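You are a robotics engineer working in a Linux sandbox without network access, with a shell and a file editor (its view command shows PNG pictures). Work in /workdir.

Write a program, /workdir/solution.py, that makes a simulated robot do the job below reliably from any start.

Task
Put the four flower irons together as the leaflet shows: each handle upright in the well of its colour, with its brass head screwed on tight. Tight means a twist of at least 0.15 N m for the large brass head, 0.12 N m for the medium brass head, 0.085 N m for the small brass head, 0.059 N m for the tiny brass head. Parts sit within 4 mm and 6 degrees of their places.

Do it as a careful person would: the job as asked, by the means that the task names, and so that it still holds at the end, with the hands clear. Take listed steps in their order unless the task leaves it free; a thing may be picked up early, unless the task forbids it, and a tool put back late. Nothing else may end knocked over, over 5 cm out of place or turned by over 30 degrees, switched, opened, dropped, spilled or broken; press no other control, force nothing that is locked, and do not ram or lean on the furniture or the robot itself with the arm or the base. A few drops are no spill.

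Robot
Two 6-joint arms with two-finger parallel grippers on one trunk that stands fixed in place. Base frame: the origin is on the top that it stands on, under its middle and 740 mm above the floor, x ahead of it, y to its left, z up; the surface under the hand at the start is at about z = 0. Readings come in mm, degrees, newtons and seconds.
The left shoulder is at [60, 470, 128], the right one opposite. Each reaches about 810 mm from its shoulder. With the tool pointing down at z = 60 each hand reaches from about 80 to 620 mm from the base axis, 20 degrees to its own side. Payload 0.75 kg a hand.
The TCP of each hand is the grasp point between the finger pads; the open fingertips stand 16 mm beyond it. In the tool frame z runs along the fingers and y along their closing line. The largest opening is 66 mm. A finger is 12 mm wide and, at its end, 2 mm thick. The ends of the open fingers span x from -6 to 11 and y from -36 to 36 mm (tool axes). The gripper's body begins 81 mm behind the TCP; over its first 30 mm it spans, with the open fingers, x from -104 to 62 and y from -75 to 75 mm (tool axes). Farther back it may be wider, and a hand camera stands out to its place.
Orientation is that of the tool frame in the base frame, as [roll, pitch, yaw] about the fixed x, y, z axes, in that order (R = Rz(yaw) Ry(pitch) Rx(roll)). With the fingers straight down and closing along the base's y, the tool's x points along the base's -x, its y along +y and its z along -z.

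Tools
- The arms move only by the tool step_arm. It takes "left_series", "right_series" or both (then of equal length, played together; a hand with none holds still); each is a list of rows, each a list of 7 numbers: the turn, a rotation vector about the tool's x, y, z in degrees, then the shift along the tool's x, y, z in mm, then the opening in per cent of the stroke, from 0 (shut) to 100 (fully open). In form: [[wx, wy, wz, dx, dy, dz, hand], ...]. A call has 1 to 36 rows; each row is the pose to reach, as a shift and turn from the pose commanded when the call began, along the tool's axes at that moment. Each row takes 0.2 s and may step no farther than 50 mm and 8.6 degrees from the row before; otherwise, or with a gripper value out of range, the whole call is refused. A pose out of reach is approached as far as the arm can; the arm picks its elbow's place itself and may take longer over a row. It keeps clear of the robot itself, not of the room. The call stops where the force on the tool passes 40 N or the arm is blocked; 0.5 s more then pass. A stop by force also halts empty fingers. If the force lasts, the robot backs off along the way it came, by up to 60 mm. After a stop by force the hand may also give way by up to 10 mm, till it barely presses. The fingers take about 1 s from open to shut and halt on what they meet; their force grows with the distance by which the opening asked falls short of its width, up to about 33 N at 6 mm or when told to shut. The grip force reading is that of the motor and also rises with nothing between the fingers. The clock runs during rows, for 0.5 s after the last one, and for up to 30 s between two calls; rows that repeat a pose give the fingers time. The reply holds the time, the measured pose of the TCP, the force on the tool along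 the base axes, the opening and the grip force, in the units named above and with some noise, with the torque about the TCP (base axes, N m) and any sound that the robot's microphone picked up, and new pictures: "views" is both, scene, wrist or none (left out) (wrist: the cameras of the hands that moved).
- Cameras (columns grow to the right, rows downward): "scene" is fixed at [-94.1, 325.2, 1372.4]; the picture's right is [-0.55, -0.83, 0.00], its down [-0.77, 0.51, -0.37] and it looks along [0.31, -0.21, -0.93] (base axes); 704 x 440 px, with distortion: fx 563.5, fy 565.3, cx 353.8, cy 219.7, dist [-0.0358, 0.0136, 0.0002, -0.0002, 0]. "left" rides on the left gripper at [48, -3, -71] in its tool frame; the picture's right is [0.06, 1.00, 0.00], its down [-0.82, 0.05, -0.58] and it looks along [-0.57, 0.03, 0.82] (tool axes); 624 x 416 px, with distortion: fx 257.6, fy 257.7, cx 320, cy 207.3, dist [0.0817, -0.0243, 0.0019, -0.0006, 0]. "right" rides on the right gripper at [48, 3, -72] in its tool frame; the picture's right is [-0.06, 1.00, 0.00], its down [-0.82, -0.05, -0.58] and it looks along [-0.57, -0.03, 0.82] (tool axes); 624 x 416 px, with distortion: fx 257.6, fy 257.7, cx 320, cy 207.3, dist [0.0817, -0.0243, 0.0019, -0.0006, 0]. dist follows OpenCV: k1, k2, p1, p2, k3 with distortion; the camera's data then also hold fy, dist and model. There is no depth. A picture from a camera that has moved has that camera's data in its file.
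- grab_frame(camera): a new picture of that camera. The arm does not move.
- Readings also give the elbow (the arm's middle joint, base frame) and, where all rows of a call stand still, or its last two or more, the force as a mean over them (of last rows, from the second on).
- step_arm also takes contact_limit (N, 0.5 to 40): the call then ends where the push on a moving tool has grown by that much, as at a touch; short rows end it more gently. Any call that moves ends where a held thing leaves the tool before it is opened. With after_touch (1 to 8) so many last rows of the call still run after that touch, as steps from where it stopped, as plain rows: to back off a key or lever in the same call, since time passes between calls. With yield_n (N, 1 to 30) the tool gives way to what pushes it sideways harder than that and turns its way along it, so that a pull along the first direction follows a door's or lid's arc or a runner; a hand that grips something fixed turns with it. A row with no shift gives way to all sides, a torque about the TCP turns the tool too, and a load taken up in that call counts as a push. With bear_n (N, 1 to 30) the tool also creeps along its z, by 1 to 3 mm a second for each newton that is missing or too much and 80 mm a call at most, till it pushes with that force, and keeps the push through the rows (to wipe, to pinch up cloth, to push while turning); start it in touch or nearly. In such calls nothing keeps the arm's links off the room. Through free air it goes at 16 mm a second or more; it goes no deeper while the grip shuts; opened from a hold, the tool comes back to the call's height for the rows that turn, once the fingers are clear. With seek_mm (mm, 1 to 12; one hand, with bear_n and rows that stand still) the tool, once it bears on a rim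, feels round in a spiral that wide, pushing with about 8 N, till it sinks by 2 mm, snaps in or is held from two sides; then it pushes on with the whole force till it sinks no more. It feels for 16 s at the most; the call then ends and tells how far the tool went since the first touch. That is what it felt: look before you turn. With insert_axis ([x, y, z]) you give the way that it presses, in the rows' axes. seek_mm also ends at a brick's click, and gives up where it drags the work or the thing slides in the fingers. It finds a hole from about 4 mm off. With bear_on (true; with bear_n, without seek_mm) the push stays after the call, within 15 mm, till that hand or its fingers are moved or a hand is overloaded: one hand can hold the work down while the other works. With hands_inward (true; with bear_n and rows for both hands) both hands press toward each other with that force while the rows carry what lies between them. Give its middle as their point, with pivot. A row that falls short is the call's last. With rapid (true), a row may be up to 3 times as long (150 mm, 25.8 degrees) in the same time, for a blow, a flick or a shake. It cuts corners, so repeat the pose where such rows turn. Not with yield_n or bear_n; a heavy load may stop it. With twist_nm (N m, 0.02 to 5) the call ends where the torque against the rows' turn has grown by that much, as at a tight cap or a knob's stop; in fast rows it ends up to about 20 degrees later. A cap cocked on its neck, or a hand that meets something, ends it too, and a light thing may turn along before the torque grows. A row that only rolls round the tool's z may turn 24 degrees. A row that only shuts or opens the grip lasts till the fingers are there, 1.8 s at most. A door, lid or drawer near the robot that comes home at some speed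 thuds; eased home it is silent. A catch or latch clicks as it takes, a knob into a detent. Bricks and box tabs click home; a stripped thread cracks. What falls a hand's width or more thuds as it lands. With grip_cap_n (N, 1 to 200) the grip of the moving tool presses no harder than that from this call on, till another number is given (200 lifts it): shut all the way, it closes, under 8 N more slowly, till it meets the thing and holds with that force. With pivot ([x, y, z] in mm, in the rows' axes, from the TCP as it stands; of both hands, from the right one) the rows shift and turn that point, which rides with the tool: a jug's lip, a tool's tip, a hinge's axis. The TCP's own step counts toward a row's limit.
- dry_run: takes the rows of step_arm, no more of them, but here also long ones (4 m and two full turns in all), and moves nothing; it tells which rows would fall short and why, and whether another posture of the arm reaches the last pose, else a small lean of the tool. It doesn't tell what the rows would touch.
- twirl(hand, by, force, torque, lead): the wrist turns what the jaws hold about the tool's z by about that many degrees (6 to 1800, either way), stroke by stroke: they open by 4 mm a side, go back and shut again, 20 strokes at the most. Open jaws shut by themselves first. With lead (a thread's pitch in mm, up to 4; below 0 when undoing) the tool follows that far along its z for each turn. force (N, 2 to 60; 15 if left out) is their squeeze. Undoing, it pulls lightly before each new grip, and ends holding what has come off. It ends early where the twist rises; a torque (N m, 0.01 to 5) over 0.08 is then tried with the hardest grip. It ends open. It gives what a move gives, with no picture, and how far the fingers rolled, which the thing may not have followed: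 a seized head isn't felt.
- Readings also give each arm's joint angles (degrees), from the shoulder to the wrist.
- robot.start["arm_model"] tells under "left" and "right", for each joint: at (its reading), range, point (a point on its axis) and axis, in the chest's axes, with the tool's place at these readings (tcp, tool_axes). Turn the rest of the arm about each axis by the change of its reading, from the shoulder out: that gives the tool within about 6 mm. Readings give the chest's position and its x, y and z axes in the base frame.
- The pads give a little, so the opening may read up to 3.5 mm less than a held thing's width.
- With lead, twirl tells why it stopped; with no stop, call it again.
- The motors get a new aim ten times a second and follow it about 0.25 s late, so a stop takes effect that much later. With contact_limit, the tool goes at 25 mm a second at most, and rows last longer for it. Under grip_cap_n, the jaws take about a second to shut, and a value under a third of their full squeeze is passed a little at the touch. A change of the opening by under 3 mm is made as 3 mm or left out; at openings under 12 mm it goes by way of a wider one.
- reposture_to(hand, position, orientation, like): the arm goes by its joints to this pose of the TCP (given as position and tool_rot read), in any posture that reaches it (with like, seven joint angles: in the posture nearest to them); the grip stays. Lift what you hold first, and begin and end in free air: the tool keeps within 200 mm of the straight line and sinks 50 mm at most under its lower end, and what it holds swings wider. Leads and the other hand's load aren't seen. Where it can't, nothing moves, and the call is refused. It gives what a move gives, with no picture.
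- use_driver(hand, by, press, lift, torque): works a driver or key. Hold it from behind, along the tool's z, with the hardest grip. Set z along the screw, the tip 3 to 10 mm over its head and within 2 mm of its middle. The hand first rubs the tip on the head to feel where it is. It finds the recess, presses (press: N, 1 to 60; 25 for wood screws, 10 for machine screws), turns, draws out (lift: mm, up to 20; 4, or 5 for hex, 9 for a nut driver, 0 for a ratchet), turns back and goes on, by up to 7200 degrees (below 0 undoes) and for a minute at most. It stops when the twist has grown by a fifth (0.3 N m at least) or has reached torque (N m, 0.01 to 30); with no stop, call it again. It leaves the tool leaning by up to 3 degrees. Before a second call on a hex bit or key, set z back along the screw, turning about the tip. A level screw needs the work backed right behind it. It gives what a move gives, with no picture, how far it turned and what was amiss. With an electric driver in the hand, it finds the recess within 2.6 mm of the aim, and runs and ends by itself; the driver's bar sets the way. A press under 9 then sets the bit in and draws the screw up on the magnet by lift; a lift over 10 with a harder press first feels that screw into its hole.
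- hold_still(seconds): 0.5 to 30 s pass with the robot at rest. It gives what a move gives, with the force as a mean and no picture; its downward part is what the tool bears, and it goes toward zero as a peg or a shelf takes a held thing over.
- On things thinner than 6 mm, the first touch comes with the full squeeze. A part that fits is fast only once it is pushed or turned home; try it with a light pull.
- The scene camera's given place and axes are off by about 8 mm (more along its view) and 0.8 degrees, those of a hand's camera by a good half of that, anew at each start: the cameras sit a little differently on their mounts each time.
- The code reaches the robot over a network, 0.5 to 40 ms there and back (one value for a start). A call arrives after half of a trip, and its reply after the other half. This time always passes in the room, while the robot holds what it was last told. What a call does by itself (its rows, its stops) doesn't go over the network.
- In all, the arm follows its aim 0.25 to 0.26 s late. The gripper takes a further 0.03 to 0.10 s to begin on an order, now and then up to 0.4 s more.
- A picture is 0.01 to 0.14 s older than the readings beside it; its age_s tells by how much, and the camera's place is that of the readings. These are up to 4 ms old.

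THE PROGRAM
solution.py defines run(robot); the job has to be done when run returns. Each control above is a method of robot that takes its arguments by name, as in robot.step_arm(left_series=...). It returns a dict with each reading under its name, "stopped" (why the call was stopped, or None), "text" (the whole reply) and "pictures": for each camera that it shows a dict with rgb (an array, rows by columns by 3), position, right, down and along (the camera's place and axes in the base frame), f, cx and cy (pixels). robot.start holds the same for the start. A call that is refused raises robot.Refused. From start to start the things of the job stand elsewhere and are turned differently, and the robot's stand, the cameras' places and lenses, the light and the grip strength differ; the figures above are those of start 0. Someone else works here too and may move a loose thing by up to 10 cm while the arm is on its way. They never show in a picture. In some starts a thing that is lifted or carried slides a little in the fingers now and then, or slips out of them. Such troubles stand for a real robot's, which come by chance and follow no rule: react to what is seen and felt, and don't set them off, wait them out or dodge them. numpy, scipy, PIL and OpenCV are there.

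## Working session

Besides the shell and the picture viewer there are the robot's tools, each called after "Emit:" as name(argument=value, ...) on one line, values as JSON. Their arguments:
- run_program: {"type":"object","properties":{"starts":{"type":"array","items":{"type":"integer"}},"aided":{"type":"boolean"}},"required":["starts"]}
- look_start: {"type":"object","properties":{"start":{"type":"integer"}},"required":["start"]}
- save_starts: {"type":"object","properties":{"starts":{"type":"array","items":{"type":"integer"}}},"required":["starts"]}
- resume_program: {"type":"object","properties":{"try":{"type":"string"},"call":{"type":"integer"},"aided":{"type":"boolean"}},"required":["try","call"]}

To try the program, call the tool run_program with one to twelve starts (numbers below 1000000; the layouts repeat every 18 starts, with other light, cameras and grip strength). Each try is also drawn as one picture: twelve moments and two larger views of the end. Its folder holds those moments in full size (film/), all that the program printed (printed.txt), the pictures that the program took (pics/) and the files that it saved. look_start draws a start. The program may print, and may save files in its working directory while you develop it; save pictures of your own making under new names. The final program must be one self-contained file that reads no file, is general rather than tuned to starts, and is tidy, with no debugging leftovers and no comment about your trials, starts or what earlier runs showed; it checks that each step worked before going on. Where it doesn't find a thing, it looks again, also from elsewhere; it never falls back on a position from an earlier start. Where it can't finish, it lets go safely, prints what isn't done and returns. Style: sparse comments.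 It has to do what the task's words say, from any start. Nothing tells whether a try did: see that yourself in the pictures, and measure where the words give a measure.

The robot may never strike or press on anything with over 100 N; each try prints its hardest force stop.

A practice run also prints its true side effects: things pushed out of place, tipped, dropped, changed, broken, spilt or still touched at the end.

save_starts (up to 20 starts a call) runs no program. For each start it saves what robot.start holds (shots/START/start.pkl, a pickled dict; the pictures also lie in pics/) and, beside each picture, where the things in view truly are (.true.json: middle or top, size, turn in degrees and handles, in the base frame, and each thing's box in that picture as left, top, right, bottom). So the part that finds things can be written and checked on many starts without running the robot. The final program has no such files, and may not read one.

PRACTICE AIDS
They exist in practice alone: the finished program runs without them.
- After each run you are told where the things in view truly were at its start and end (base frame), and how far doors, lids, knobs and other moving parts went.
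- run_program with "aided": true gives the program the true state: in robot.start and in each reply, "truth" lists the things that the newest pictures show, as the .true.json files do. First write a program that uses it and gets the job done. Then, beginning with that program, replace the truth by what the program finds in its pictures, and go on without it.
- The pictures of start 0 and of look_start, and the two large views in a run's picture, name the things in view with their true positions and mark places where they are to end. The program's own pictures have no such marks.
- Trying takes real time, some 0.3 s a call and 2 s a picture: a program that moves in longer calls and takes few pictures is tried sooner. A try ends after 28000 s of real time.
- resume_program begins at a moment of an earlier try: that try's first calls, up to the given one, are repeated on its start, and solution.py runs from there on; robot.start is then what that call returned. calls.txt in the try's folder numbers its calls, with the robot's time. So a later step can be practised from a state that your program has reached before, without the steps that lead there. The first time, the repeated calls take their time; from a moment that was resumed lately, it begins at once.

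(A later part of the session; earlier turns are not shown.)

```bash
cd /workdir && cat src/j_job.py
```

```text
# ------------------------------------------------------------------- the job

class Job(Planner):

    upset = False

    # ---- taking and letting go

    def pick(self, part, grasp):
        """Takes a part up. Returns False if it turns out to lie so that it needs another grasp."""
        arm, G = grasp.arm, grasp.pose
        hold = inv(G) @ part.T
        s = apply(inv(hold), PAD)[2]
        dbg('# pick', part.name, arm.side, 'cost %.1f' % grasp.cost, 'axis', hold[:3, 2], 'tool z', G[:3, 2], grasp.opening)  #DBG
        self.park(self.other(arm))
        arm.grip(grasp.opening)
        self.go(arm, reach(arm.sign, backed(G, 70)))
        for back, mm, tolerance, tries in ((25, 10, 4, 1), (0, 4, 2, 3)):
            self.track(part, self.look(arm), mm, 8)
            change = twist(inv(grasp.pose) @ part.T @ inv(hold))
            if part.lost or norm(change[:3]) > 15 or norm(change[3:]) > 16:
                dbg('# moved', part.lost, change)  #DBG
                arm.move(backed(G, 70))
                return False
            G = part.T @ inv(hold)
            miss = arm.settle(backed(G, back), np.zeros(3), tolerance, tries, touching=back == 0)
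        if miss < 9:
            arm.grip(0)
        if abs(arm.width + 1.5 - grasp.width) > 5:
            part.lost = True
            raise Trouble(f'the fingers missed the {part.name}')
        up, before = self.lifted(part, arm.T), arm.T
        arm.part, arm.hold, part.T = part, inv(arm.T) @ part.T, None
        arm.hold[1, 3] -= apply(arm.hold, s * Z)[1]
        arm.move(up, 0.3)
        if not self.check_hold(arm):
            arm.move(before, 0.3, touching=True)
            self.let_go(arm, 14)
            part.lost = True
            raise Trouble(f'the {part.name} is not seen in the fingers')
        return True

    def check_hold(self, arm):
        """Sees how the part sits in the fingers now. Returns the view, or None if it does not show the part."""
        part, view = arm.part, self.look(arm)
        if part in self.heads and arm.width > 1.5 * part.ball:
            # From behind its ball, a head's slant cannot be told.
            mm, degrees, starts = [2, 0.7, 1], [0.1, 3, 0.1], pivots(0)
        else:
            mm, degrees, starts = [4, 0.7, 4], [12, 3, 12], pivots(0, -20, 20, -40, 40)
        hold, share = best_fit(part, arm.hold, [view.seen_from(view.tool)], mm, degrees, True, starts)
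        dbg('    hold', hold[:3, 3], hold[:3, 2], 'slant', np.degrees(np.arctan2(-hold[0, 2], hold[2, 2])), 'w', arm.width, share)  #DBG
        if share > 0.3:
            arm.hold = pose(swing(arm.hold[:3, 2], hold[:3, 2]) @ arm.hold[:3, :3], hold[:3, 3])
            return view

    def let_go(self, arm, margin=20):
        if arm.part is not None and arm.part.T is None:
            arm.part.T = arm.T @ arm.hold
        arm.part = None
        arm.grip(arm.width + margin)
        arm.move(backed(arm.T, 38))

    def lay_down(self, arm):
        part, G = arm.part, self.free_spot(arm)
        dbg('# lay down', arm.part.name, G[:3, 3])  #DBG
        self.go(arm, reach(arm.sign, shifted(G, 70 * Z)))
        arm.move(shifted(G, 15 * Z))
        arm.settle(G, np.zeros(3), 3, 2, touching=True)
        self.let_go(arm, 14)
        self.track(part, self.look(arm), 10, 12)

    def take(self, part, only_aside=False):
        """Takes a part up so that it can be put in its place, and returns the arm; or only lays it aside."""
        for _ in range(6):
            if part.lost:
                self.search(part)
            grasp, detour = (self.any_grasp(part), True) if only_aside else self.best_grasp(part)
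            if grasp is None:
                part.lost = True
                raise Trouble(f'the {part.name} cannot be reached')
            if self.pick(part, grasp):
                if detour:
                    self.lay_down(grasp.arm)
                if only_aside or not detour:
                    return grasp.arm
        raise Trouble(f'no grasp suits the {part.name}')

    def hover(self, arm, plan, height):
        """Brings the held part over its place, anew if it slides on the way. Returns the tool's pose for the place."""
        for _ in range(3):
            placing, before = plan(), arm.hold
            if placing is None:
                break
            dbg('# hover', 'cost %.1f' % placing.cost, 'tool z', placing.pose[:3, 2])  #DBG
            self.go(arm, reach(arm.sign, shifted(placing.pose, height * Z)))
            if not self.check_hold(arm):
                break
            if angle(before[:3, 2], arm.hold[:3, 2]) < 7 and norm((before - arm.hold)[:3, 3]) < 14:
                return placing.pose
        raise Trouble(f'the {arm.part.name} sits badly in the fingers')

    def aimed(self, arm, G, s, target):
        """G, changed so that the held part is upright with the point s of its axis at target."""
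        axis, upright = G[:3, :3] @ arm.hold[:3, 2], self.place_of(arm.part)[:3, 2]
        if angle(axis, upright) > 16:
            raise Trouble(f'the {arm.part.name} has turned in the fingers')
        R = swing(axis, upright) @ G[:3, :3]
        return pose(R, target - R @ apply(arm.hold, s * Z))

    def steady(self, handle, option):
        """Holds a handle in its well. Returns the tool's pose."""
        arm, hold = option.arm, inv(option.pose) @ self.place_of(handle)
        s = apply(inv(hold), PAD)[2]
        dbg('# steady', handle.name, arm.side, 'cost', option.cost, 'tool z', option.pose[:3, 2])  #DBG
        arm.grip(option.opening)
        self.go(arm, reach(arm.sign, backed(option.pose, 38)))
        seen = refit(handle, self.place_of(handle), [self.look(arm)], 4, 2)
        if seen is None:
            handle.lost = True
            raise Trouble(f'the {handle.name} is not in its well')
        miss = (seen - self.place_of(handle))[:3] @ [0, 0, s, 1]
        arm.settle(shifted(option.pose, np.clip(miss, -7, 7)), np.zeros(3), 3, 2)
        arm.grip(0)
        if abs(arm.width - option.width) > 6:
            raise Trouble(f'the fingers missed the {handle.name}')
        arm.part, arm.hold = handle, hold
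        return arm.T

    def leave_standing(self, arm, T):
        """Lets go of a steadied handle with the tool at T."""
        arm.settle(T, PAD, np.array([1.5, 1.5, 4]))
        self.let_go(arm)

    # ---- a handle into its well

    def place_handle(self, handle):
        well, butt = self.well(handle), np.zeros(3)
        for part in self.loose():
            if part is not handle and part.T is not None and sphere_gaps(
                    carried(part.T, part.spheres), chain(well, well + 40 * Z, WELL_RADIUS)).min() < 2:
                self.take(part, only_aside=True)
        arm = self.take(handle)
        G, watcher = self.hover(arm, lambda: cheapest(self.placings(arm, handle, arm.hold, arm.width)), 65), self.other(arm)
        arm.move(self.aimed(arm, G, 0, well + 14 * Z), rest=1)
        view = self.view_of(well + 35 * Z, [watcher], lambda sight: 3 * (1 - abs(sight @ G[:3, 1])), 190)
        for attempt in range(8):
            seen = refit(handle, arm.T @ arm.hold, [view], 4, 5)
            if seen is not None:
                arm.hold = inv(arm.T) @ seen
            target = well + 3 * min(attempt // 2, 1) * heading(137 * attempt)
            dbg('    butt', apply(arm.T, arm.hold[:3, 3]) - well, (arm.T @ arm.hold)[:3, 2])  #DBG
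            arm.settle(self.aimed(arm, G, 0, target + 7 * Z), arm.hold[:3, 3], np.array([2, 2, 4]))
            arm.move(self.aimed(arm, G, 0, target - 16 * Z), 0.25, touching=True)
            dbg('    butt', apply(arm.T, arm.hold[:3, 3]) - well)  #DBG
            if apply(arm.T, arm.hold[:3, 3])[2] < well[2] - 8:
                break
            arm.move(self.aimed(arm, G, 0, well + 14 * Z), 0.25, rest=1)
            self.check_hold(arm)
            view = self.look(watcher)
        else:
            raise Trouble(f'the {handle.name} does not go into its well')
        arm.move(self.aimed(arm, G, 0, well - WELL_DEPTH * Z), 0.25, touching=True)
        arm.push(-5 * Z)
        dbg('    butt', apply(arm.T, arm.hold[:3, 3]) - well)  #DBG
        self.let_go(arm)
        self.confirm(handle, self.look(watcher))

    def confirm(self, part, view):
        """Checks in a view that the part is in its place."""
        place = self.place_of(part)
        part.T = refit(part, place, [view], np.array([2.5, 2.5, 5]), 2.5)
        part.lost = part.T is None
        dbg('# confirm', part.name, None if part.lost else ((part.T - place)[:3, 3], angle(part.T[:3, 2], place[:3, 2])))  #DBG
        if not self.in_place(part):
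            part.T, part.lost = place, True
            raise Trouble(f'the {part.name} is not in its place')

    # ---- a head onto its handle

    def set_head(self, head):
        handle = self.mate(head)
        arm = self.take(head)
        holder = self.other(arm)

        def team(holdings):
            return self.team(self.placings(arm, head, arm.hold, arm.width), holdings, 3)

        holding = team(self.steadyings(holder, handle))[2]
        if holding is None:
            raise Trouble(f'the {head.name} sits badly in the fingers')
        stance = self.steady(handle, holding)
        G = self.hover(arm, lambda: team([holding])[1], 40)
        checkpoint('over', (self, head, G))  #DBG
        self.find_thread(arm, G)
        self.let_go(arm)
        self.leave_standing(holder, stance)
        self.confirm(head, self.look(arm))

    def find_thread(self, arm, G):
        head, handle, holder, misses = arm.part, self.mate(arm.part), self.other(arm), 0
        bore = apply(handle.T, handle.LENGTH * Z)
        from_holder = bore - holder.T[:3, 3]
        for attempt in range(16):
            arm.settle(self.aimed(arm, G, head.length, bore + 12 * Z), apply(arm.hold, head.length * Z), 4, 2)
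            before, expected = bore, holder.T[:3, 3] + from_holder
            bore = expected + np.clip(self.gauge(arm, bore) - expected, [-14, -14, -9], [14, 14, 9])
            if norm(bore - before) < 5 and angle((arm.T @ arm.hold)[:3, 2], -Z) < 4 + attempt / 2:
                self.peck(arm, G, bore + min(0.3 * max(misses - 2, 0), 2.5) * heading(137 * misses))
                if self.caught(arm):
                    return
                misses += 1
        raise Trouble(f'the {head.name} does not go into its handle')

    def gauge(self, arm, bore):
        """Where the handle's bore is for the arm that holds the head, as both hands' cameras see it."""
        head, handle = arm.part, self.mate(arm.part)
        above, below = self.check_hold(arm), self.look(self.other(arm))
        T = arm.T @ arm.hold
        starts = [arm.T @ P @ inv(arm.T) for P in pivots(0, -12, 12, -24, 24)] + [pose(p=z * Z) for z in (-6, 6)]
        stem, body = refit(head, T, [below], 4, 12, True, starts), refit(handle, handle.T, [below], 4, 2, True)
        if above is not None and stem is not None:
            planes = unit([np.cross(M[:3, 2], M[:3, 3] - view.eye) for M, view in ((T, above), (stem, below))])
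            T[:3, :3] = swing(T[:3, 2], np.linalg.solve(200 * planes.T @ planes + np.eye(3), T[:3, 2])) @ T[:3, :3]
            arm.hold = inv(arm.T) @ T
        if above is None or not head.stud_shows(arm.hold, 0) or abs(arm.width - 2 * head.ball) > 5:
            raise Trouble(f'the {head.name} has shifted in the fingers')
        tip, seen = apply(T, head.length * Z), find_bore(above, bore, head.stud + 0.3)
        clues = [(np.diag([1 / 4, 1 / 4, 1 / 3]), tip - bore)]
        if seen is not None:
            clues.append((above.across(seen) / [[0.4], [1.5]], tip - seen))
        if stem is not None and body is not None:
            clues.append((below.across(bore) / [[0.5], [1]],
                          apply(stem, head.length * Z) - apply(body, handle.LENGTH * Z)))
        offset = np.linalg.solve(sum(A.T @ A for A, _ in clues), sum(A.T @ A @ d for A, d in clues))
        dbg('#   gauge', offset, 'bore', tip - offset, 'clues', len(clues), 'res %.1f' % max(abs(A @ (d - offset)).max() for A, d in clues), 'tilt %.1f' % angle(T[:3, 2], -Z), true_offset(head, handle, T))  #DBG
        return tip - offset

    def peck(self, arm, G, bore):
        """Tries the stud in the bore and turns it on a little."""
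        tip = apply(arm.hold, arm.part.length * Z)

        def height():
            dbg('      tip', apply(arm.T, tip) - bore, 'F', arm.reading('wrist_force'))  #DBG
            return apply(arm.T, tip)[2] - bore[2]

        arm.settle(self.aimed(arm, G, arm.part.length, bore + 3 * Z), tip, np.array([0.9, 0.9, 3]), 3, touching=True)
        arm.push(-(height() + 9) * Z)
        for roll in (3, -6, 3):
            if height() > -4:
                arm.roll(roll)
        arm.push(-4 * Z)
        height()  #DBG
        pivot = pose(p=apply(arm.reported, tip))
        arm.play([pivot @ pose(turn(-THREAD_START * k / 4 * Z)) @ inv(pivot) @ arm.aim for k in (1, 2, 3, 4)])
        dbg('#      pecked', apply(arm.T, tip) - bore)  #DBG

    def caught(self, arm):
        """Whether the held head stays with its handle when it is pulled."""
        start, holder = arm.T, self.other(arm)
        gap = (start - holder.T)[2, 3]

        def free():
            dbg('#      rise %.1f' % ((arm.T - holder.T)[2, 3] - gap), 'F', arm.reading('wrist_force'))  #DBG
            return (arm.T - holder.T)[2, 3] - gap > 5

        arm.move(shifted(start, 16 * Z), 0.25, touching=True)
        if not free():
            arm.push(7 * Z)
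        if free():
            return False
        arm.move(start, 0.25, touching=True)
        return True

    # ---- screwing a head tight

    def tighten(self, head):
        handle = self.mate(head)
        _, twirling, holding = min((self.team(self.twirlings(arm, head), self.steadyings(self.other(arm), handle))
                                    for arm in self.arms), key=lambda team: team[0])
        if twirling is None:
            raise Trouble(f'the {head.name} cannot be reached from above')
        arm, opening = twirling.arm, twirling.opening
        dbg('# tighten', head.name, arm.side, 'cost', twirling.cost, 'tool z', twirling.pose[:3, 2])  #DBG
        stance = self.steady(handle, holding)
        arm.grip(opening)
        self.go(arm, reach(arm.sign, downward(arm, head.T[:3, 3], 45)[0]))
        G = downward(arm, self.place_of(head)[:3, 3] + self.lean_of(head, self.look(arm)), 7)[0]
        if G is None:
            raise Trouble(f'the {head.name} cannot be reached from above')
        # The squeeze is so light that the fingers slip on the ball before the handle slips in the other hand.
        squeeze, idle = min(26, 280 / head.ball), []
        for _ in range(9):
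            arm.settle(G, 7 * Z, np.array([1.5, 1.5, 3]))
            idle += [arm.roll(degrees) for degrees in (10, 3, 3, 3)]
            arm.grip(0, squeeze)
            if abs(arm.width - 2 * head.ball) > 5:
                raise Trouble(f'the fingers missed the {head.name}')
            head.twist = self.stroke(arm, head, np.mean(idle))
            dbg('#    stroke idle %.3f twist %.3f' % (np.mean(idle), head.twist), 'w', arm.width, arm.T[:3, 3], true_turn(self, arm, head, handle) if head.twist else '')  #DBG
            arm.grip(opening)
            if head.tightened:
                break
            squeeze *= 1.3 if head.twist else 1
            for share in (0.5, 1):
                arm.roll(-share * (STROKE / 2 + arm.wound))
        else:
            raise Trouble(f'the {head.name} does not come tight')
        arm.move(backed(arm.T, 38))
        self.leave_standing(holding.arm, stance)

    def stroke(self, arm, head, idle):
        """Turns the head until it resists or the wrist is wound up. Returns the twist that it bears."""
        while arm.wound < STROKE / 2 - 12:
            felt = arm.roll(min(47, STROKE / 2 - 6 - arm.wound)) - idle
            dbg('       felt', felt)  #DBG
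            if felt > 0.8 * head.tight:
                felt = np.mean([arm.roll(1.5) for _ in range(5)]) - idle
                dbg('#      checked', felt)  #DBG
                if felt > 0.8 * head.tight:
                    return felt
        return 0.

    def inspect(self, handle):
        """Looks at a finished iron, and sets it upright if it leans in its well."""
        head = self.mate(handle)

        def obliqueness(sight):
            return abs(angle(sight, -Z) - 28) / 10 + 3 * abs(sight @ self.stand[:3, 1])

        for attempt in range(5):
            lean = self.lean_of(head, self.view_of(self.place_of(head)[:3, 3], self.arms, obliqueness, 150))
            dbg('# lean', handle.name, lean)  #DBG
            if norm(lean) < 7:
                head.inspected = True
                return
            self.set_upright(handle, lean, 1.5 + attempt % 3)
        raise Trouble(f'the {handle.name} leans in its well')

    def set_upright(self, handle, lean, beyond):
        """Tips a leaning iron back, so many mm beyond the well's axis, since its butt has slid the other way."""
        holding = cheapest(option for arm in self.arms for option in self.steadyings(arm, handle))
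        if holding is None:
            raise Trouble(f'the {handle.name} cannot be reached')
        T = self.steady(handle, holding)
        R = swing(lean + 180 * Z, Z) @ T[:3, :3]
        target = np.r_[(apply(holding.pose, PAD) - beyond * unit(lean))[:2], apply(T, PAD)[2]]
        self.leave_standing(holding.arm, pose(R, target - R @ PAD))

    def lean_of(self, head, view):
        """How far the ball of a head on its handle is from the well's axis, seen from above."""
        place = shifted(self.place_of(head), -2 * head.tightened * Z)
        seen = refit(head, place, [view], np.array([10, 10, 0.5]), 3)
        if seen is None:
            head.lost = True
            raise Trouble(f'the {head.name} is not on its handle')
        return (seen - place)[:3, 3] * [1, 1, 0]

    # ---- the whole job

    def free_hands(self):
        """Lets go of whatever the hands hold, without dropping it, and parks them."""
        for arm in self.arms:
            if arm.part is not None and arm.width < 3:
                T = arm.T @ arm.hold
                arm.part.T, arm.part.lost, arm.part = T if arm.anchored else shifted(T, (20 - T[2, 3]) * Z), True, None
        for arm in self.arms:
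            if arm.part in self.heads and self.other(arm).anchored and self.caught(arm):
                arm.part.T = arm.T @ arm.hold
        for arm in sorted(self.arms, key=lambda arm: arm.part in self.handles):
            with contextlib.suppress(Trouble):
                self.get_clear(arm)
        for arm in sorted(self.arms, key=lambda arm: arm.part is not None):
            with contextlib.suppress(Trouble):
                if arm.part is None:
                    self.park(arm)
            if arm.part is not None:
                self.lay_down(arm)
        for arm in self.arms:
            self.park(arm)

    def get_clear(self, arm):
        """Lets go of a standing part, and draws the hand out of a tight place."""
        room, away = self.room(arm), backed(arm.T, 38) if arm.part is None else shifted(arm.T, 50 * Z)
        now, q = room.clearance(arm.q), inverse(arm.sign, away)
        better = (now < [12, 40]).any() and q is not None and room.clearance(q)[0] > min(now[0] - 1, 5)
        if arm.anchored or better and arm.part is None:
            self.let_go(arm, 18)
        elif better:
            arm.move(away, 0.3)

    def next_step(self, handle):
        """Does the next step for one iron. Returns False when there is none."""
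        head = self.mate(handle)
        checkpoint('step', self)  #DBG
        if handle.lost:
            self.search(handle)
        elif not self.in_place(handle):
            self.place_handle(handle)
        elif head.lost:
            self.search(head)
        elif not self.in_place(head):
            head.twist, head.inspected = 0., False
            self.set_head(head)
        elif not head.tightened:
            self.tighten(head)
        elif not head.inspected:
            self.inspect(handle)
        else:
            return False
        return True

    def assemble(self, handle):
        for _ in range(12):
            if not self.next_step(handle):
                return

    def prepare(self, part):
        if part.lost:
            self.search(part)
        if part in self.heads and not self.in_place(part) and self.boxed_in(part):
            self.take(part, only_aside=True)

    def persist(self, tries, task, *arguments):
        """Repeats a task until it works, and frees the hands after each failure. Returns whether it worked."""
        for failures in range(tries):
            self.restless = 0.4 * failures
            try:
                if self.upset:
                    self.free_hands()
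                self.upset = False
                task(*arguments)
                return True
            except Exception as mishap:
                self.upset = True
                print('Trouble:', mishap)
                dbg('# TROUBLE', mishap, '' if isinstance(mishap, Trouble) else __import__('traceback').format_exc())  #DBG
        return False

    def work(self):
        if self.persist(3, self.survey):
            for part in self.parts:
                self.persist(3, self.prepare, part)
            for handle in self.handles:
                self.persist(10, self.assemble, handle)
            for handle, head in zip(self.handles[:-1], self.heads):
                head.inspected = False
                self.persist(3, self.assemble, handle)
        self.persist(3, self.free_hands)
        self.report()

    def report(self):
        for handle, head in zip(self.handles, self.heads):
            if not self.in_place(handle):
                print(f'Not done: the {handle.name} is not in its well.')
            elif not self.in_place(head):
                print(f'Not done: the {head.name} is not on the {handle.name}.')
            elif not head.tightened:
                print(f'Not done: the {head.name} is not tight.')
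            else:
                print(f'The {head.name} is on the {handle.name}, tightened with {head.twist:.2f} N m.')
```

```bash
cd /workdir && cat src/e_parts.py src/g_find.py
```

```text
# ------------------------------------------------------- handles and heads

PAD, EYE = np.array([2., 0, 7]), np.array([48., 0, -72])  # the middle of the pads and the camera, in the tool frame


def hold_at(s, slant, skew=0, depth=PAD[2]):
    """A part's pose in the tool frame when the point s of its axis lies between the pads."""
    return pose(turn(skew * Z) @ turn(-slant * Y), [PAD[0], 0, depth]) @ pose(p=-s * Z)


def pivots(*degrees):
    """Turns of a held part about the line between the pads, in the tool frame."""
    return [pose(turn(a * Y), PAD) @ pose(p=-PAD) for a in degrees]


class Part:
    """A turned part along the z axis of its pose T; the profile holds (z, radius)."""

    def __init__(self, name, colour, profile):
        self.name, self.colour, self.profile = name, colour, np.array(profile, float)
        self.T, self.lost = None, True

    def radius(self, s):
        return np.interp(s, *self.profile.T, left=-1, right=-1)

    def flanks(self, eye, s):
        """Outline points beside the axis, with tangents and normals, in the part's frame."""
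        r, slope = self.radius(s), (self.radius(s + 0.4) - self.radius(s - 0.4)) / 0.8
        towards = unit(eye * [1, 1, 0])
        cos = (r + slope * (eye[2] - s)) / max(norm(eye[:2]), 1e-3)
        s, r, slope, cos = (np.tile(a[abs(cos) < 0.9], 2)[:, None] for a in (s, r, slope, cos))
        side = np.repeat([1, -1], len(s) // 2)[:, None]
        radial = cos * towards + side * np.sqrt(1 - cos ** 2) * np.cross(Z, towards)
        return s * Z + r * radial, unit(Z + slope * radial), unit(radial - slope * Z)

    def end(self, eye, rings, way):
        """Outline points round a convex end."""
        sight = unit(rings[0, 0] * Z - eye)
        across = unit(np.cross(sight, Z))
        a = np.radians(np.linspace(-60, 60, 9))[:, None]
        out = np.cos(a) * way * np.cross(across, sight) + np.sin(a) * across
        best = rings[(out[:, 2:] * rings[:, 0] + norm(out[:, :2])[:, None] * rings[:, 1]).argmax(1)]
        return best[:, :1] * Z + best[:, 1:] * unit(out * [1, 1, 0]), np.cross(out, sight), out

    def outline(self, eye):
        P, tangent, outward = (np.concatenate(a) for a in zip(*self.contours(eye)))
        ray = P[:, None] + unit(eye - P)[:, None] * np.arange(4, 130, 3)[:, None]
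        seen = ~(norm(ray[..., :2]) < self.radius(ray[..., 2]) - 0.15).any(1)
        return P[seen], tangent[seen], outward[seen]


class Handle(Part):
    LENGTH, PAINT, BULGE, WAIST, FERRULE_RADIUS = 132., 118., 98., 74., 9.6
    length, girth, roundness, shaft, thick, middle = LENGTH, 12., 0.6, (4, 114), (10, 105), WAIST
    spheres = chain(12 * Z, 120 * Z, 14)

    def __init__(self, colour):
        super().__init__(colour + ' handle', colour, [
            (0, 8.5), (2, 11.3), (7, 13.3), (14, 13.5), (48, 13.5), (self.WAIST, 10.4), (self.BULGE, 14),
            (self.PAINT, 10), (self.PAINT + 0.1, self.FERRULE_RADIUS), (self.LENGTH, self.FERRULE_RADIUS)])

    def lookalikes(self, T):
        return [T, T @ pose(turn(180 * X), self.PAINT * Z)]

    def lying(self, T):
        """T made level, or None if it is not nearly so."""
        middle = apply(T, self.middle * Z)
        if abs(T[2, 2]) < 0.2 and middle[2] < 32:
            axis = unit(T[:3, 2] * [1, 1, 0])
            return along(axis, np.r_[middle[:2], np.clip(middle[2], 14, 23)] - self.middle * axis)

    def holds(self):
        """Ways to carry it: cost, pose in the tool frame, width, and whether it can be put in so."""
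        return [(abs(slant - 105) / 15 + cost, hold_at(s, slant), 2 * self.radius(s), slant > 90 and s > 60)
                for slant in (60, 75, 90, 97, 105, 120, 135) for s, cost in ((self.WAIST, 0), (self.BULGE, 2), (35, 2))]

    def contours(self, eye):
        radial = np.array([heading(azimuth(eye) + a) for a in range(-48, 49, 12)])
        return [self.flanks(eye, np.arange(9, 116, 3.)), self.end(eye, self.profile[:3], -1),
                (self.PAINT * Z + 10 * radial, np.cross(Z, radial), np.tile(Z, (len(radial), 1)))]


class Head(Part):
    STEM, STUD = 59., 7.
    roundness, thick, middle = 1., (0, 0), 0.

    def __init__(self, size, ball, stud, tight):
        self.ball, self.stud, self.stem, self.tight = ball / 2, stud / 2, stud / 2 + 1.5, tight
        self.length = self.ball + self.STEM
        self.girth, self.shaft = self.ball, (self.ball + 5, self.length - self.STUD)
        arc = np.linspace(np.pi, np.arcsin(self.stem / self.ball), 24)
        shoulder_at = self.length - self.STUD
        self.spheres = np.r_[[[0, 0, 0, self.ball]], chain((self.ball + 4) * Z, (self.length - 3) * Z, self.stem + 1)]
        self.twist, self.inspected = 0., False
        super().__init__(size + ' head', 'brass', [
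            *zip(self.ball * np.cos(arc), self.ball * np.sin(arc)), (shoulder_at, self.stem),
            (shoulder_at + 0.1, self.stud), (self.length - 1.2, self.stud), (self.length, self.stud - 1.2)])

    @property
    def tightened(self):
        return self.twist > 1.3 * self.tight

    def lookalikes(self, T):
        return [T]

    def lying(self, T):
        """T as it rests on the table, or None if it is not nearly so."""
        if T[2, 3] < self.ball + 8 and abs(T[2, 2]) < 0.45:
            axis = unit(T[:3, 2] * [1, 1, 0]) - Z * (self.ball - self.stud) / self.length
            return along(axis, np.r_[T[:2, 3], self.ball])

    def stud_shows(self, hold, margin):
        """Whether the hand's camera sees the stud, by so many degrees, beside the ball."""
        ball, stud = apply(hold, [0 * Z, (self.length - 10) * Z]) - EYE
        return angle(ball, stud) > np.degrees(np.arcsin(self.ball / norm(ball))) + margin

    def holds(self):
        """Ways to carry it: cost, pose in the tool frame, width, and whether it can be put in so."""
        ways, depth = [], max(7, 18.5 - self.ball)
        for slant, skew in itertools.product((80, 95, 72, 65, 110, 50, 30, 8, -12, -25), (0, -18, 18, -35, 35)):
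            hold = hold_at(0, slant, skew, depth)
            if skew == 0 or slant > 60 and self.ball * heading(skew)[0] - self.stem > 11 * abs(heading(skew)[1]):
                ways.append((min(abs(slant - 80) / 40, 1.5) + abs(skew) / 20, hold, 2 * self.ball,
                             skew == 0 and self.stud_shows(hold, 5)))
        depth = max(7, 17.5 - self.ball + (self.ball + 16) * (self.ball - self.stud) / self.length)
        return ways + [(2 + (self.ball / 15) ** 3 + abs(abs(slant) - 80) / 40, hold_at(self.ball + 16, slant, 0, depth),
                        2 * self.stem, False) for slant in (-110, -95, -80, -65, 65, 80, 95, 110)]

    def contours(self, eye):
        sight, k = unit(eye), self.ball / norm(eye)
        u = unit(np.cross(sight, Z))
        a = np.radians(np.arange(0, 360, 10))[:, None]
        out = np.cos(a) * u + np.sin(a) * np.cross(sight, u)
        P = self.ball * (k * sight + np.sqrt(max(1 - k * k, 0)) * out)
        away = P[:, 2] < 0.8 * self.ball
        contours = [(P[away], np.cross(sight, out)[away], out[away]),
                    self.flanks(eye, np.arange(self.ball + 3, self.length - self.STUD - 1, 2.5))]
        stud = [self.flanks(eye, self.length - np.array([5.5, 4, 2.5])), self.end(eye, self.profile[-4:], 1)]
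        return contours + stud * int(eye[2] > 25)


def part_edges(view, part, T, reach, held):
    """Outline points of the part, and where they are found in the picture."""
    camera = inv(T) @ view.T
    P, tangent, outward = part.outline(camera[:3, 3])
    uv, n, steps, colours, _ = view.profiles(P, tangent, outward, reach + 2.5, camera)
    painted = tint(colours, part.colour) > 0.5
    if painted.sum() < 10:
        return P[:0], uv[:0], n[:0], len(P)
    tone = chroma(colours)
    foreign = np.minimum(norm(tone - np.median(tone[painted], 0)), 0.9)
    if part.colour == 'brass':
        foreign *= 1 - ramp(colours[..., 0], 190, 230) * ramp(colours[..., 0] - colours[..., 2], 5, 20)
    total = np.cumsum(foreign, 1)
    inside, outside = (total[:, 5:-7] - total[:, :-12]) / 5, (total[:, 11:-1] - total[:, 6:-6]) / 5
    offset, height = peaks((outside - inside) * ramp(-inside, -0.65, -0.4), steps[6:-6])
    near = view.sample(view.smooth, uv[:, None] + (offset[:, None] + np.arange(-2, 2.1, 0.5))[..., None] * n[:, None])
    contrast = near[:, -1] - near[:, 0]
    level = np.clip(np.sum((near - near[:, :1]) * contrast[:, None], -1) / (norm(contrast) ** 2 + 1)[:, None], 0, 1)
    found = uv + (offset + 2.25 - 0.5 * level.sum(1))[:, None] * n
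    inner = (found > 4).all(1) & (found < np.array(view.rgb.shape[1::-1]) - 5).all(1)
    open_view = inner & (held | ~view.blind(found + 1.5 * n) & view.open_to(apply(T, P)))
    ok = open_view & (height > 0.12)
    return P[ok], found[ok], n[ok], open_view.sum()


def fit_part(part, T, views, prior, reaches=(12, 8, 5, 3, 2), held=False):
    """Fits the part's pose to its outline; returns the pose, the points that agree and their share."""
    for reach in reaches:
        edges = [part_edges(v, part, T, reach, held) for v in views]

        def moved(x):
            return T @ nudge([x[0], x[1], 0, *x[2:]])

        def misfit(x):
            M = moved(x)
            return np.concatenate([np.sum((v.project(apply(M, P)) - uv) * n, 1)
                                   for v, (P, uv, n, _) in zip(views, edges)])

        x = np.zeros(5)
        for _ in range(4):
            r, J = jacobian(misfit, x)
            w = 1 / np.sqrt(1 + (r / (0.25 * reach)) ** 2) / 0.8
            r0, J0 = jacobian(lambda y: np.r_[0.05 * y, prior(moved(y))], x)
            x = x - np.linalg.lstsq(np.r_[J * w[:, None], J0], np.r_[r * w, r0], rcond=None)[0]
        agree = int((abs(misfit(x)) < 1.2).sum())
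        fit_part.last = (edges, misfit(x))  #DBG
        T = moved(x)
    return T, agree, agree / max(sum(e[3] for e in edges), 1)


def near_pose(T, mm, degrees, s=0.):
    """A prior that keeps the point s of the axis, and the axis, near those of T."""
    return lambda M: np.r_[(M - T)[:3] @ [0, 0, s, 1] / mm, (M - T)[:3, 2] / np.radians(degrees)]


def best_fit(part, T, views, mm, degrees, held=False, starts=(np.eye(4),)):
    """The pose near T that fits the views best, and the share of its outline that they show."""
    prior, best = near_pose(T, mm, degrees, part.middle), (T, 0, 0)
    for reaches in ((10, 6, 4, 3, 2), (26, 18, 12, 8, 5, 3, 2)):
        for start in starts:
            fit = fit_part(part, start @ T, views, prior, reaches, held)
            dbg('      refit', part.name, reaches[0], 'shift', (fit[0] - T)[:3] @ [0, 0, part.middle, 1], 'axis', np.degrees((fit[0] - T)[:3, 2]), fit[1], round(fit[2], 2))  #DBG
            best = max(best, fit, key=lambda f: (f[1] >= 14) * f[2] * f[1] ** 0.7)
        if best[1] >= 20 and best[2] > 0.65:
            break
    return best[0], best[2]


def refit(*arguments, **options):
    """The part's pose near where it is expected, or None if the views do not show it there."""
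    T, share = best_fit(*arguments, **options)
    return T if share > 0.38 else None


def find_bore(view, guess, radius, span=8.):
    """The middle of the ferrule's top as it appears in the level plane through guess, or None."""
    res, margin = 0.25, 48
    ticks = np.arange(-span - margin * res, span + margin * res + 0.1, res)
    uv = view.project(guess + np.stack(np.meshgrid(ticks, ticks, [0], indexing='ij'), -1)[:, :, 0])
    plan = np.log(np.maximum(view.sample(view.smooth, uv, how=cv2.INTER_CUBIC), 0) + 20)
    inner = np.arange(margin, len(ticks) - margin)
    shifts = np.stack(np.meshgrid(inner, inner, indexing='ij'), -1).reshape(-1, 1, 2)
    around = np.array([heading(a)[:2] for a in range(0, 360, 10)])

    def ring(r):
        return view.sample(plan, (shifts + around * r / res)[..., ::-1])

    face, score = ring(radius + 1.2), 0
    for rim in Handle.FERRULE_RADIUS + np.array([-0.3, 0.1, 0.5]):
        inside = ring(rim - 0.7)
        tone = np.median(np.concatenate([inside, face], 1), 1)[:, None]
        edge = ramp(norm(inside - tone), 0.35, 0.12) * np.tanh(norm(ring(rim + 0.7) - inside) / 0.4)
        hole = ramp(norm(face - tone), 0.35, 0.12) * np.tanh(norm(ring(radius - 0.6) - face) / 0.6)
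        score = np.maximum(score, (edge + 0.5 * hole).mean(1) * ramp(np.ptp(tone[:, 0], axis=1), 0.45, 0.3))
    dbg('      bore', ticks[shifts[score.argmax(), 0]], round(score.max(), 2))  #DBG
    if score.max() > 0.3:
        return guess + np.r_[ticks[shifts[score > 0.95 * score.max(), 0]].mean(0), 0]


# ----------------------------------------------------------- finding things

BLOCK_SIZE, LEAFLET_WIDTH = np.array([70., 240., 42.]), 420.
BLOCK_EDGES = box_edges(BLOCK_SIZE, [], 0)
TABLE_MIDDLE, TABLE_SPAN = np.array([290., 0.]), np.array([330., 640.])


def find_leaflet(views):
    """The middle of the leaflet's lower edge, with x pointing away from the robot."""
    def foot(u, v, outside):
        return np.where(abs(u) > 20, 0, np.where(abs(v) < LEAFLET_WIDTH / 2, np.sign(u), -1. * (u > 0) * (outside < 30)))

    score, place, _ = best_match([v for v in views if v.eye[2] > 200], 'paper', 0, (480, 30), (130, 220),
                                 (40, LEAFLET_WIDTH), foot, range(-24, 25, 2))
    dbg('leaflet', score, place[:2, 3], azimuth(place[:, 0]))  #DBG
    return place if score > 0.4 else None


def find_block(views, stand, rack):
    def other_wood(P):
        return (abs(apply(inv(stand), P)) < STAND_SIZE / 2 + [6, 6, 99]).all(-1) | (norm(P[..., :2] - rack) < 140)

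    score, place, _ = best_match([v for v in views if v.eye[2] > 200], 'wood', BLOCK_SIZE[2], TABLE_MIDDLE,
                                 (260, 480), BLOCK_SIZE, plain_top, range(-90, 90, 4), ignore=other_wood)
    if score < 0.65:
        return None
    for reach in (6, 4, 3, 2):
        edges = [box_edge_points(v, BLOCK_EDGES, inv(place) @ v.T, reach) for v in views]

        def moved(x):
            return place @ nudge([0, 0, *x, 0])

        def misfit(x):
            P = apply(moved(x), BLOCK_EDGES[0])
            return np.concatenate([0.1 * x] + [np.sum((v.project(P) - uv) * n, 1)[ok] for v, (ok, uv, n) in zip(views, edges)])

        place = moved(least_squares(misfit, np.zeros(3), loss='cauchy', f_scale=reach / 4).x)
    dbg('block', score, place[:2, 3], azimuth(place[:, 0]))  #DBG
    return place


def ball_votes(views, part, C):
    """How well a ball of the part's colour and girth at each of the places C fits the views."""
    a = np.radians(np.arange(0, 360, 30))[:, None]
    rings = np.repeat([[0.65 * part.girth], [1.1 * part.girth + 2.5]], 12, 0)
    total = np.zeros(len(C))
    for view in views:
        seen = view.sees(C)
        if seen.any():
            sight = unit(C[seen] - view.eye)[:, None]
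            u = unit(np.cross(sight, view.T[:3, 1]))
            P = C[seen, None] + rings * np.tile(np.cos(a) * u + np.sin(a) * np.cross(sight, u), (2, 1))
            paint = view.sample(view.paint(part.colour), view.project(P))
            weight = ramp(norm(C[seen] - view.eye), 750, 300)
            total[seen] += weight * (paint[:, :12].mean(1) - part.roundness * paint[:, 12:].mean(1) - 0.25)
    return total


def shaft_votes(views, part, origins, axes):
    """How well the part's shaft fits the views at each of these poses."""
    s = np.linspace(*part.shaft, 10)
    r = part.radius(s)
    across = np.concatenate([0.5 * r, -0.5 * r, r + 3.5, -r - 3.5])[:, None]
    spine = origins[:, None] + np.tile(s, 4)[:, None] * axes[:, None]
    total = np.zeros(len(axes))
    for view in views:
        side = unit(np.cross(axes, origins - view.eye))
        paint = view.sample(view.paint(part.colour), view.project(spine + across * side[:, None])).reshape(-1, 4, 10)
        fits = (paint[:, 0] + paint[:, 1] - paint[:, 2] - paint[:, 3]) / 2 - 0.15
        total += ramp(norm(origins - view.eye), 750, 300) * (fits * view.sees(spine[:, :10])).mean(1)
    return total


def blob_places(views, part):
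    """Places along the lines of sight through the thickest points of the part's colour."""
    places = [np.zeros((0, 3))]
    for view in views:
        mask = cv2.morphologyEx((view.paint(part.colour) > 0.4).astype(np.uint8), cv2.MORPH_CLOSE, np.ones((5, 5)))
        depth = cv2.distanceTransform(mask, cv2.DIST_L2, 5)
        rows, columns = np.nonzero((depth > 2) & (depth >= cv2.dilate(depth, np.ones((11, 11)))))
        order = np.argsort(-depth[rows, columns])[:60]
        if len(order):
            rows, columns = rows[order], columns[order]
            rays = view.rays(np.c_[columns, rows])
            ranges = np.arange(60, 700, 6.)
            P = view.eye + rays[:, None] * ranges[:, None]
            size = (depth[rows, columns][:, None] + 0.5) * ranges * (rays @ view.T[:3, 2])[:, None] / view.K[0, 0]
            places.append(P[(size > 0.5 * part.girth) & (size < 1.4 * part.girth)])
    P = np.concatenate(places)
    return P[(P[:, 2] > part.girth - 5) & (P[:, 2] < 125) & (abs(P[:, :2] - TABLE_MIDDLE) < TABLE_SPAN).all(1)]


def likely_poses(views, part, bench):
    """The likeliest poses of a loose part, each with a score."""
    rng = np.random.default_rng(0)
    C = blob_places(views, part)
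    C = C[bench.vacant(C)]
    votes, found = ball_votes(views, part, C), []
    for _ in range(4):
        if not len(C) or votes.max() < 0.2:
            break
        c = C[votes.argmax()]
        votes[norm(C - c) < 0.6 * part.length] = 0
        for spread in (3, 1.5):
            near = np.maximum(c + spread * rng.normal(size=(100, 3)), [-999, -999, part.girth - 4])
            c = near[ball_votes(views, part, near).argmax()]
        seeing = [v for v in views if norm(v.eye - c) < 600 and v.sees(c + 8 * np.r_[np.eye(3), -np.eye(3)]).any()]
        seeing = sorted(seeing, key=lambda v: norm(v.eye - c))[:10]
        axes = unit(rng.normal(size=(2500, 3)))
        origins = c - axes * rng.uniform(*part.thick, (2500, 1))
        for spread in (1, 0.5, 0.25):
            above = np.minimum(origins[:, 2], origins[:, 2] + part.length * axes[:, 2]) > -2
            best = np.repeat(np.argsort(-np.where(above, shaft_votes(seeing, part, origins, axes), -99))[:8], 40)
            T = along(axes[best[0]], origins[best[0]])
            jitter = spread * rng.normal(size=(2, len(best), 3))
            middle = origins[best] + np.mean(part.thick) * axes[best] + np.ptp(part.thick) / 20 * jitter[0]
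            axes = unit(axes[best] + 0.08 * jitter[1])
            origins = middle - np.mean(part.thick) * axes
        for M in part.lookalikes(T) if seeing else []:
            M, mm, degrees = bench.at_rest(part, M, 5, 6)
            M, agree, share = fit_part(part, M, seeing, near_pose(M, mm, degrees, part.middle), (6, 4, 3, 2))
            share *= 1 if np.min(degrees) < 6 else 0.85
            dbg('   candidate', part.name, M[:3, 3], M[:3, 2], agree, round(share, 2), len(seeing))  #DBG
            if agree >= 20 and share > 0.25:
                found.append((share * agree / (agree + 30), M))
    return sorted(found, key=lambda offer: -offer[0])


def find_parts(views, parts, bench):
    """The pose of each part that is seen; parts of one colour compete for what is there."""
    found, taken = {}, np.zeros((0, 3))
    offers = [(score, part, T) for part in parts for score, T in likely_poses(views, part, bench)]
    for score, part, T in sorted(offers, key=lambda offer: -offer[0]):
        spine = apply(T, np.arange(0, part.length, 6)[:, None] * Z)
        if part not in found and (norm(spine[:, None] - taken) < 10).any(1).mean() < 0.2:
            found[part], taken = T, np.r_[taken, spine]
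            dbg('   found', part.name, T[:3, 3], T[:3, 2], score)  #DBG
    return found
```

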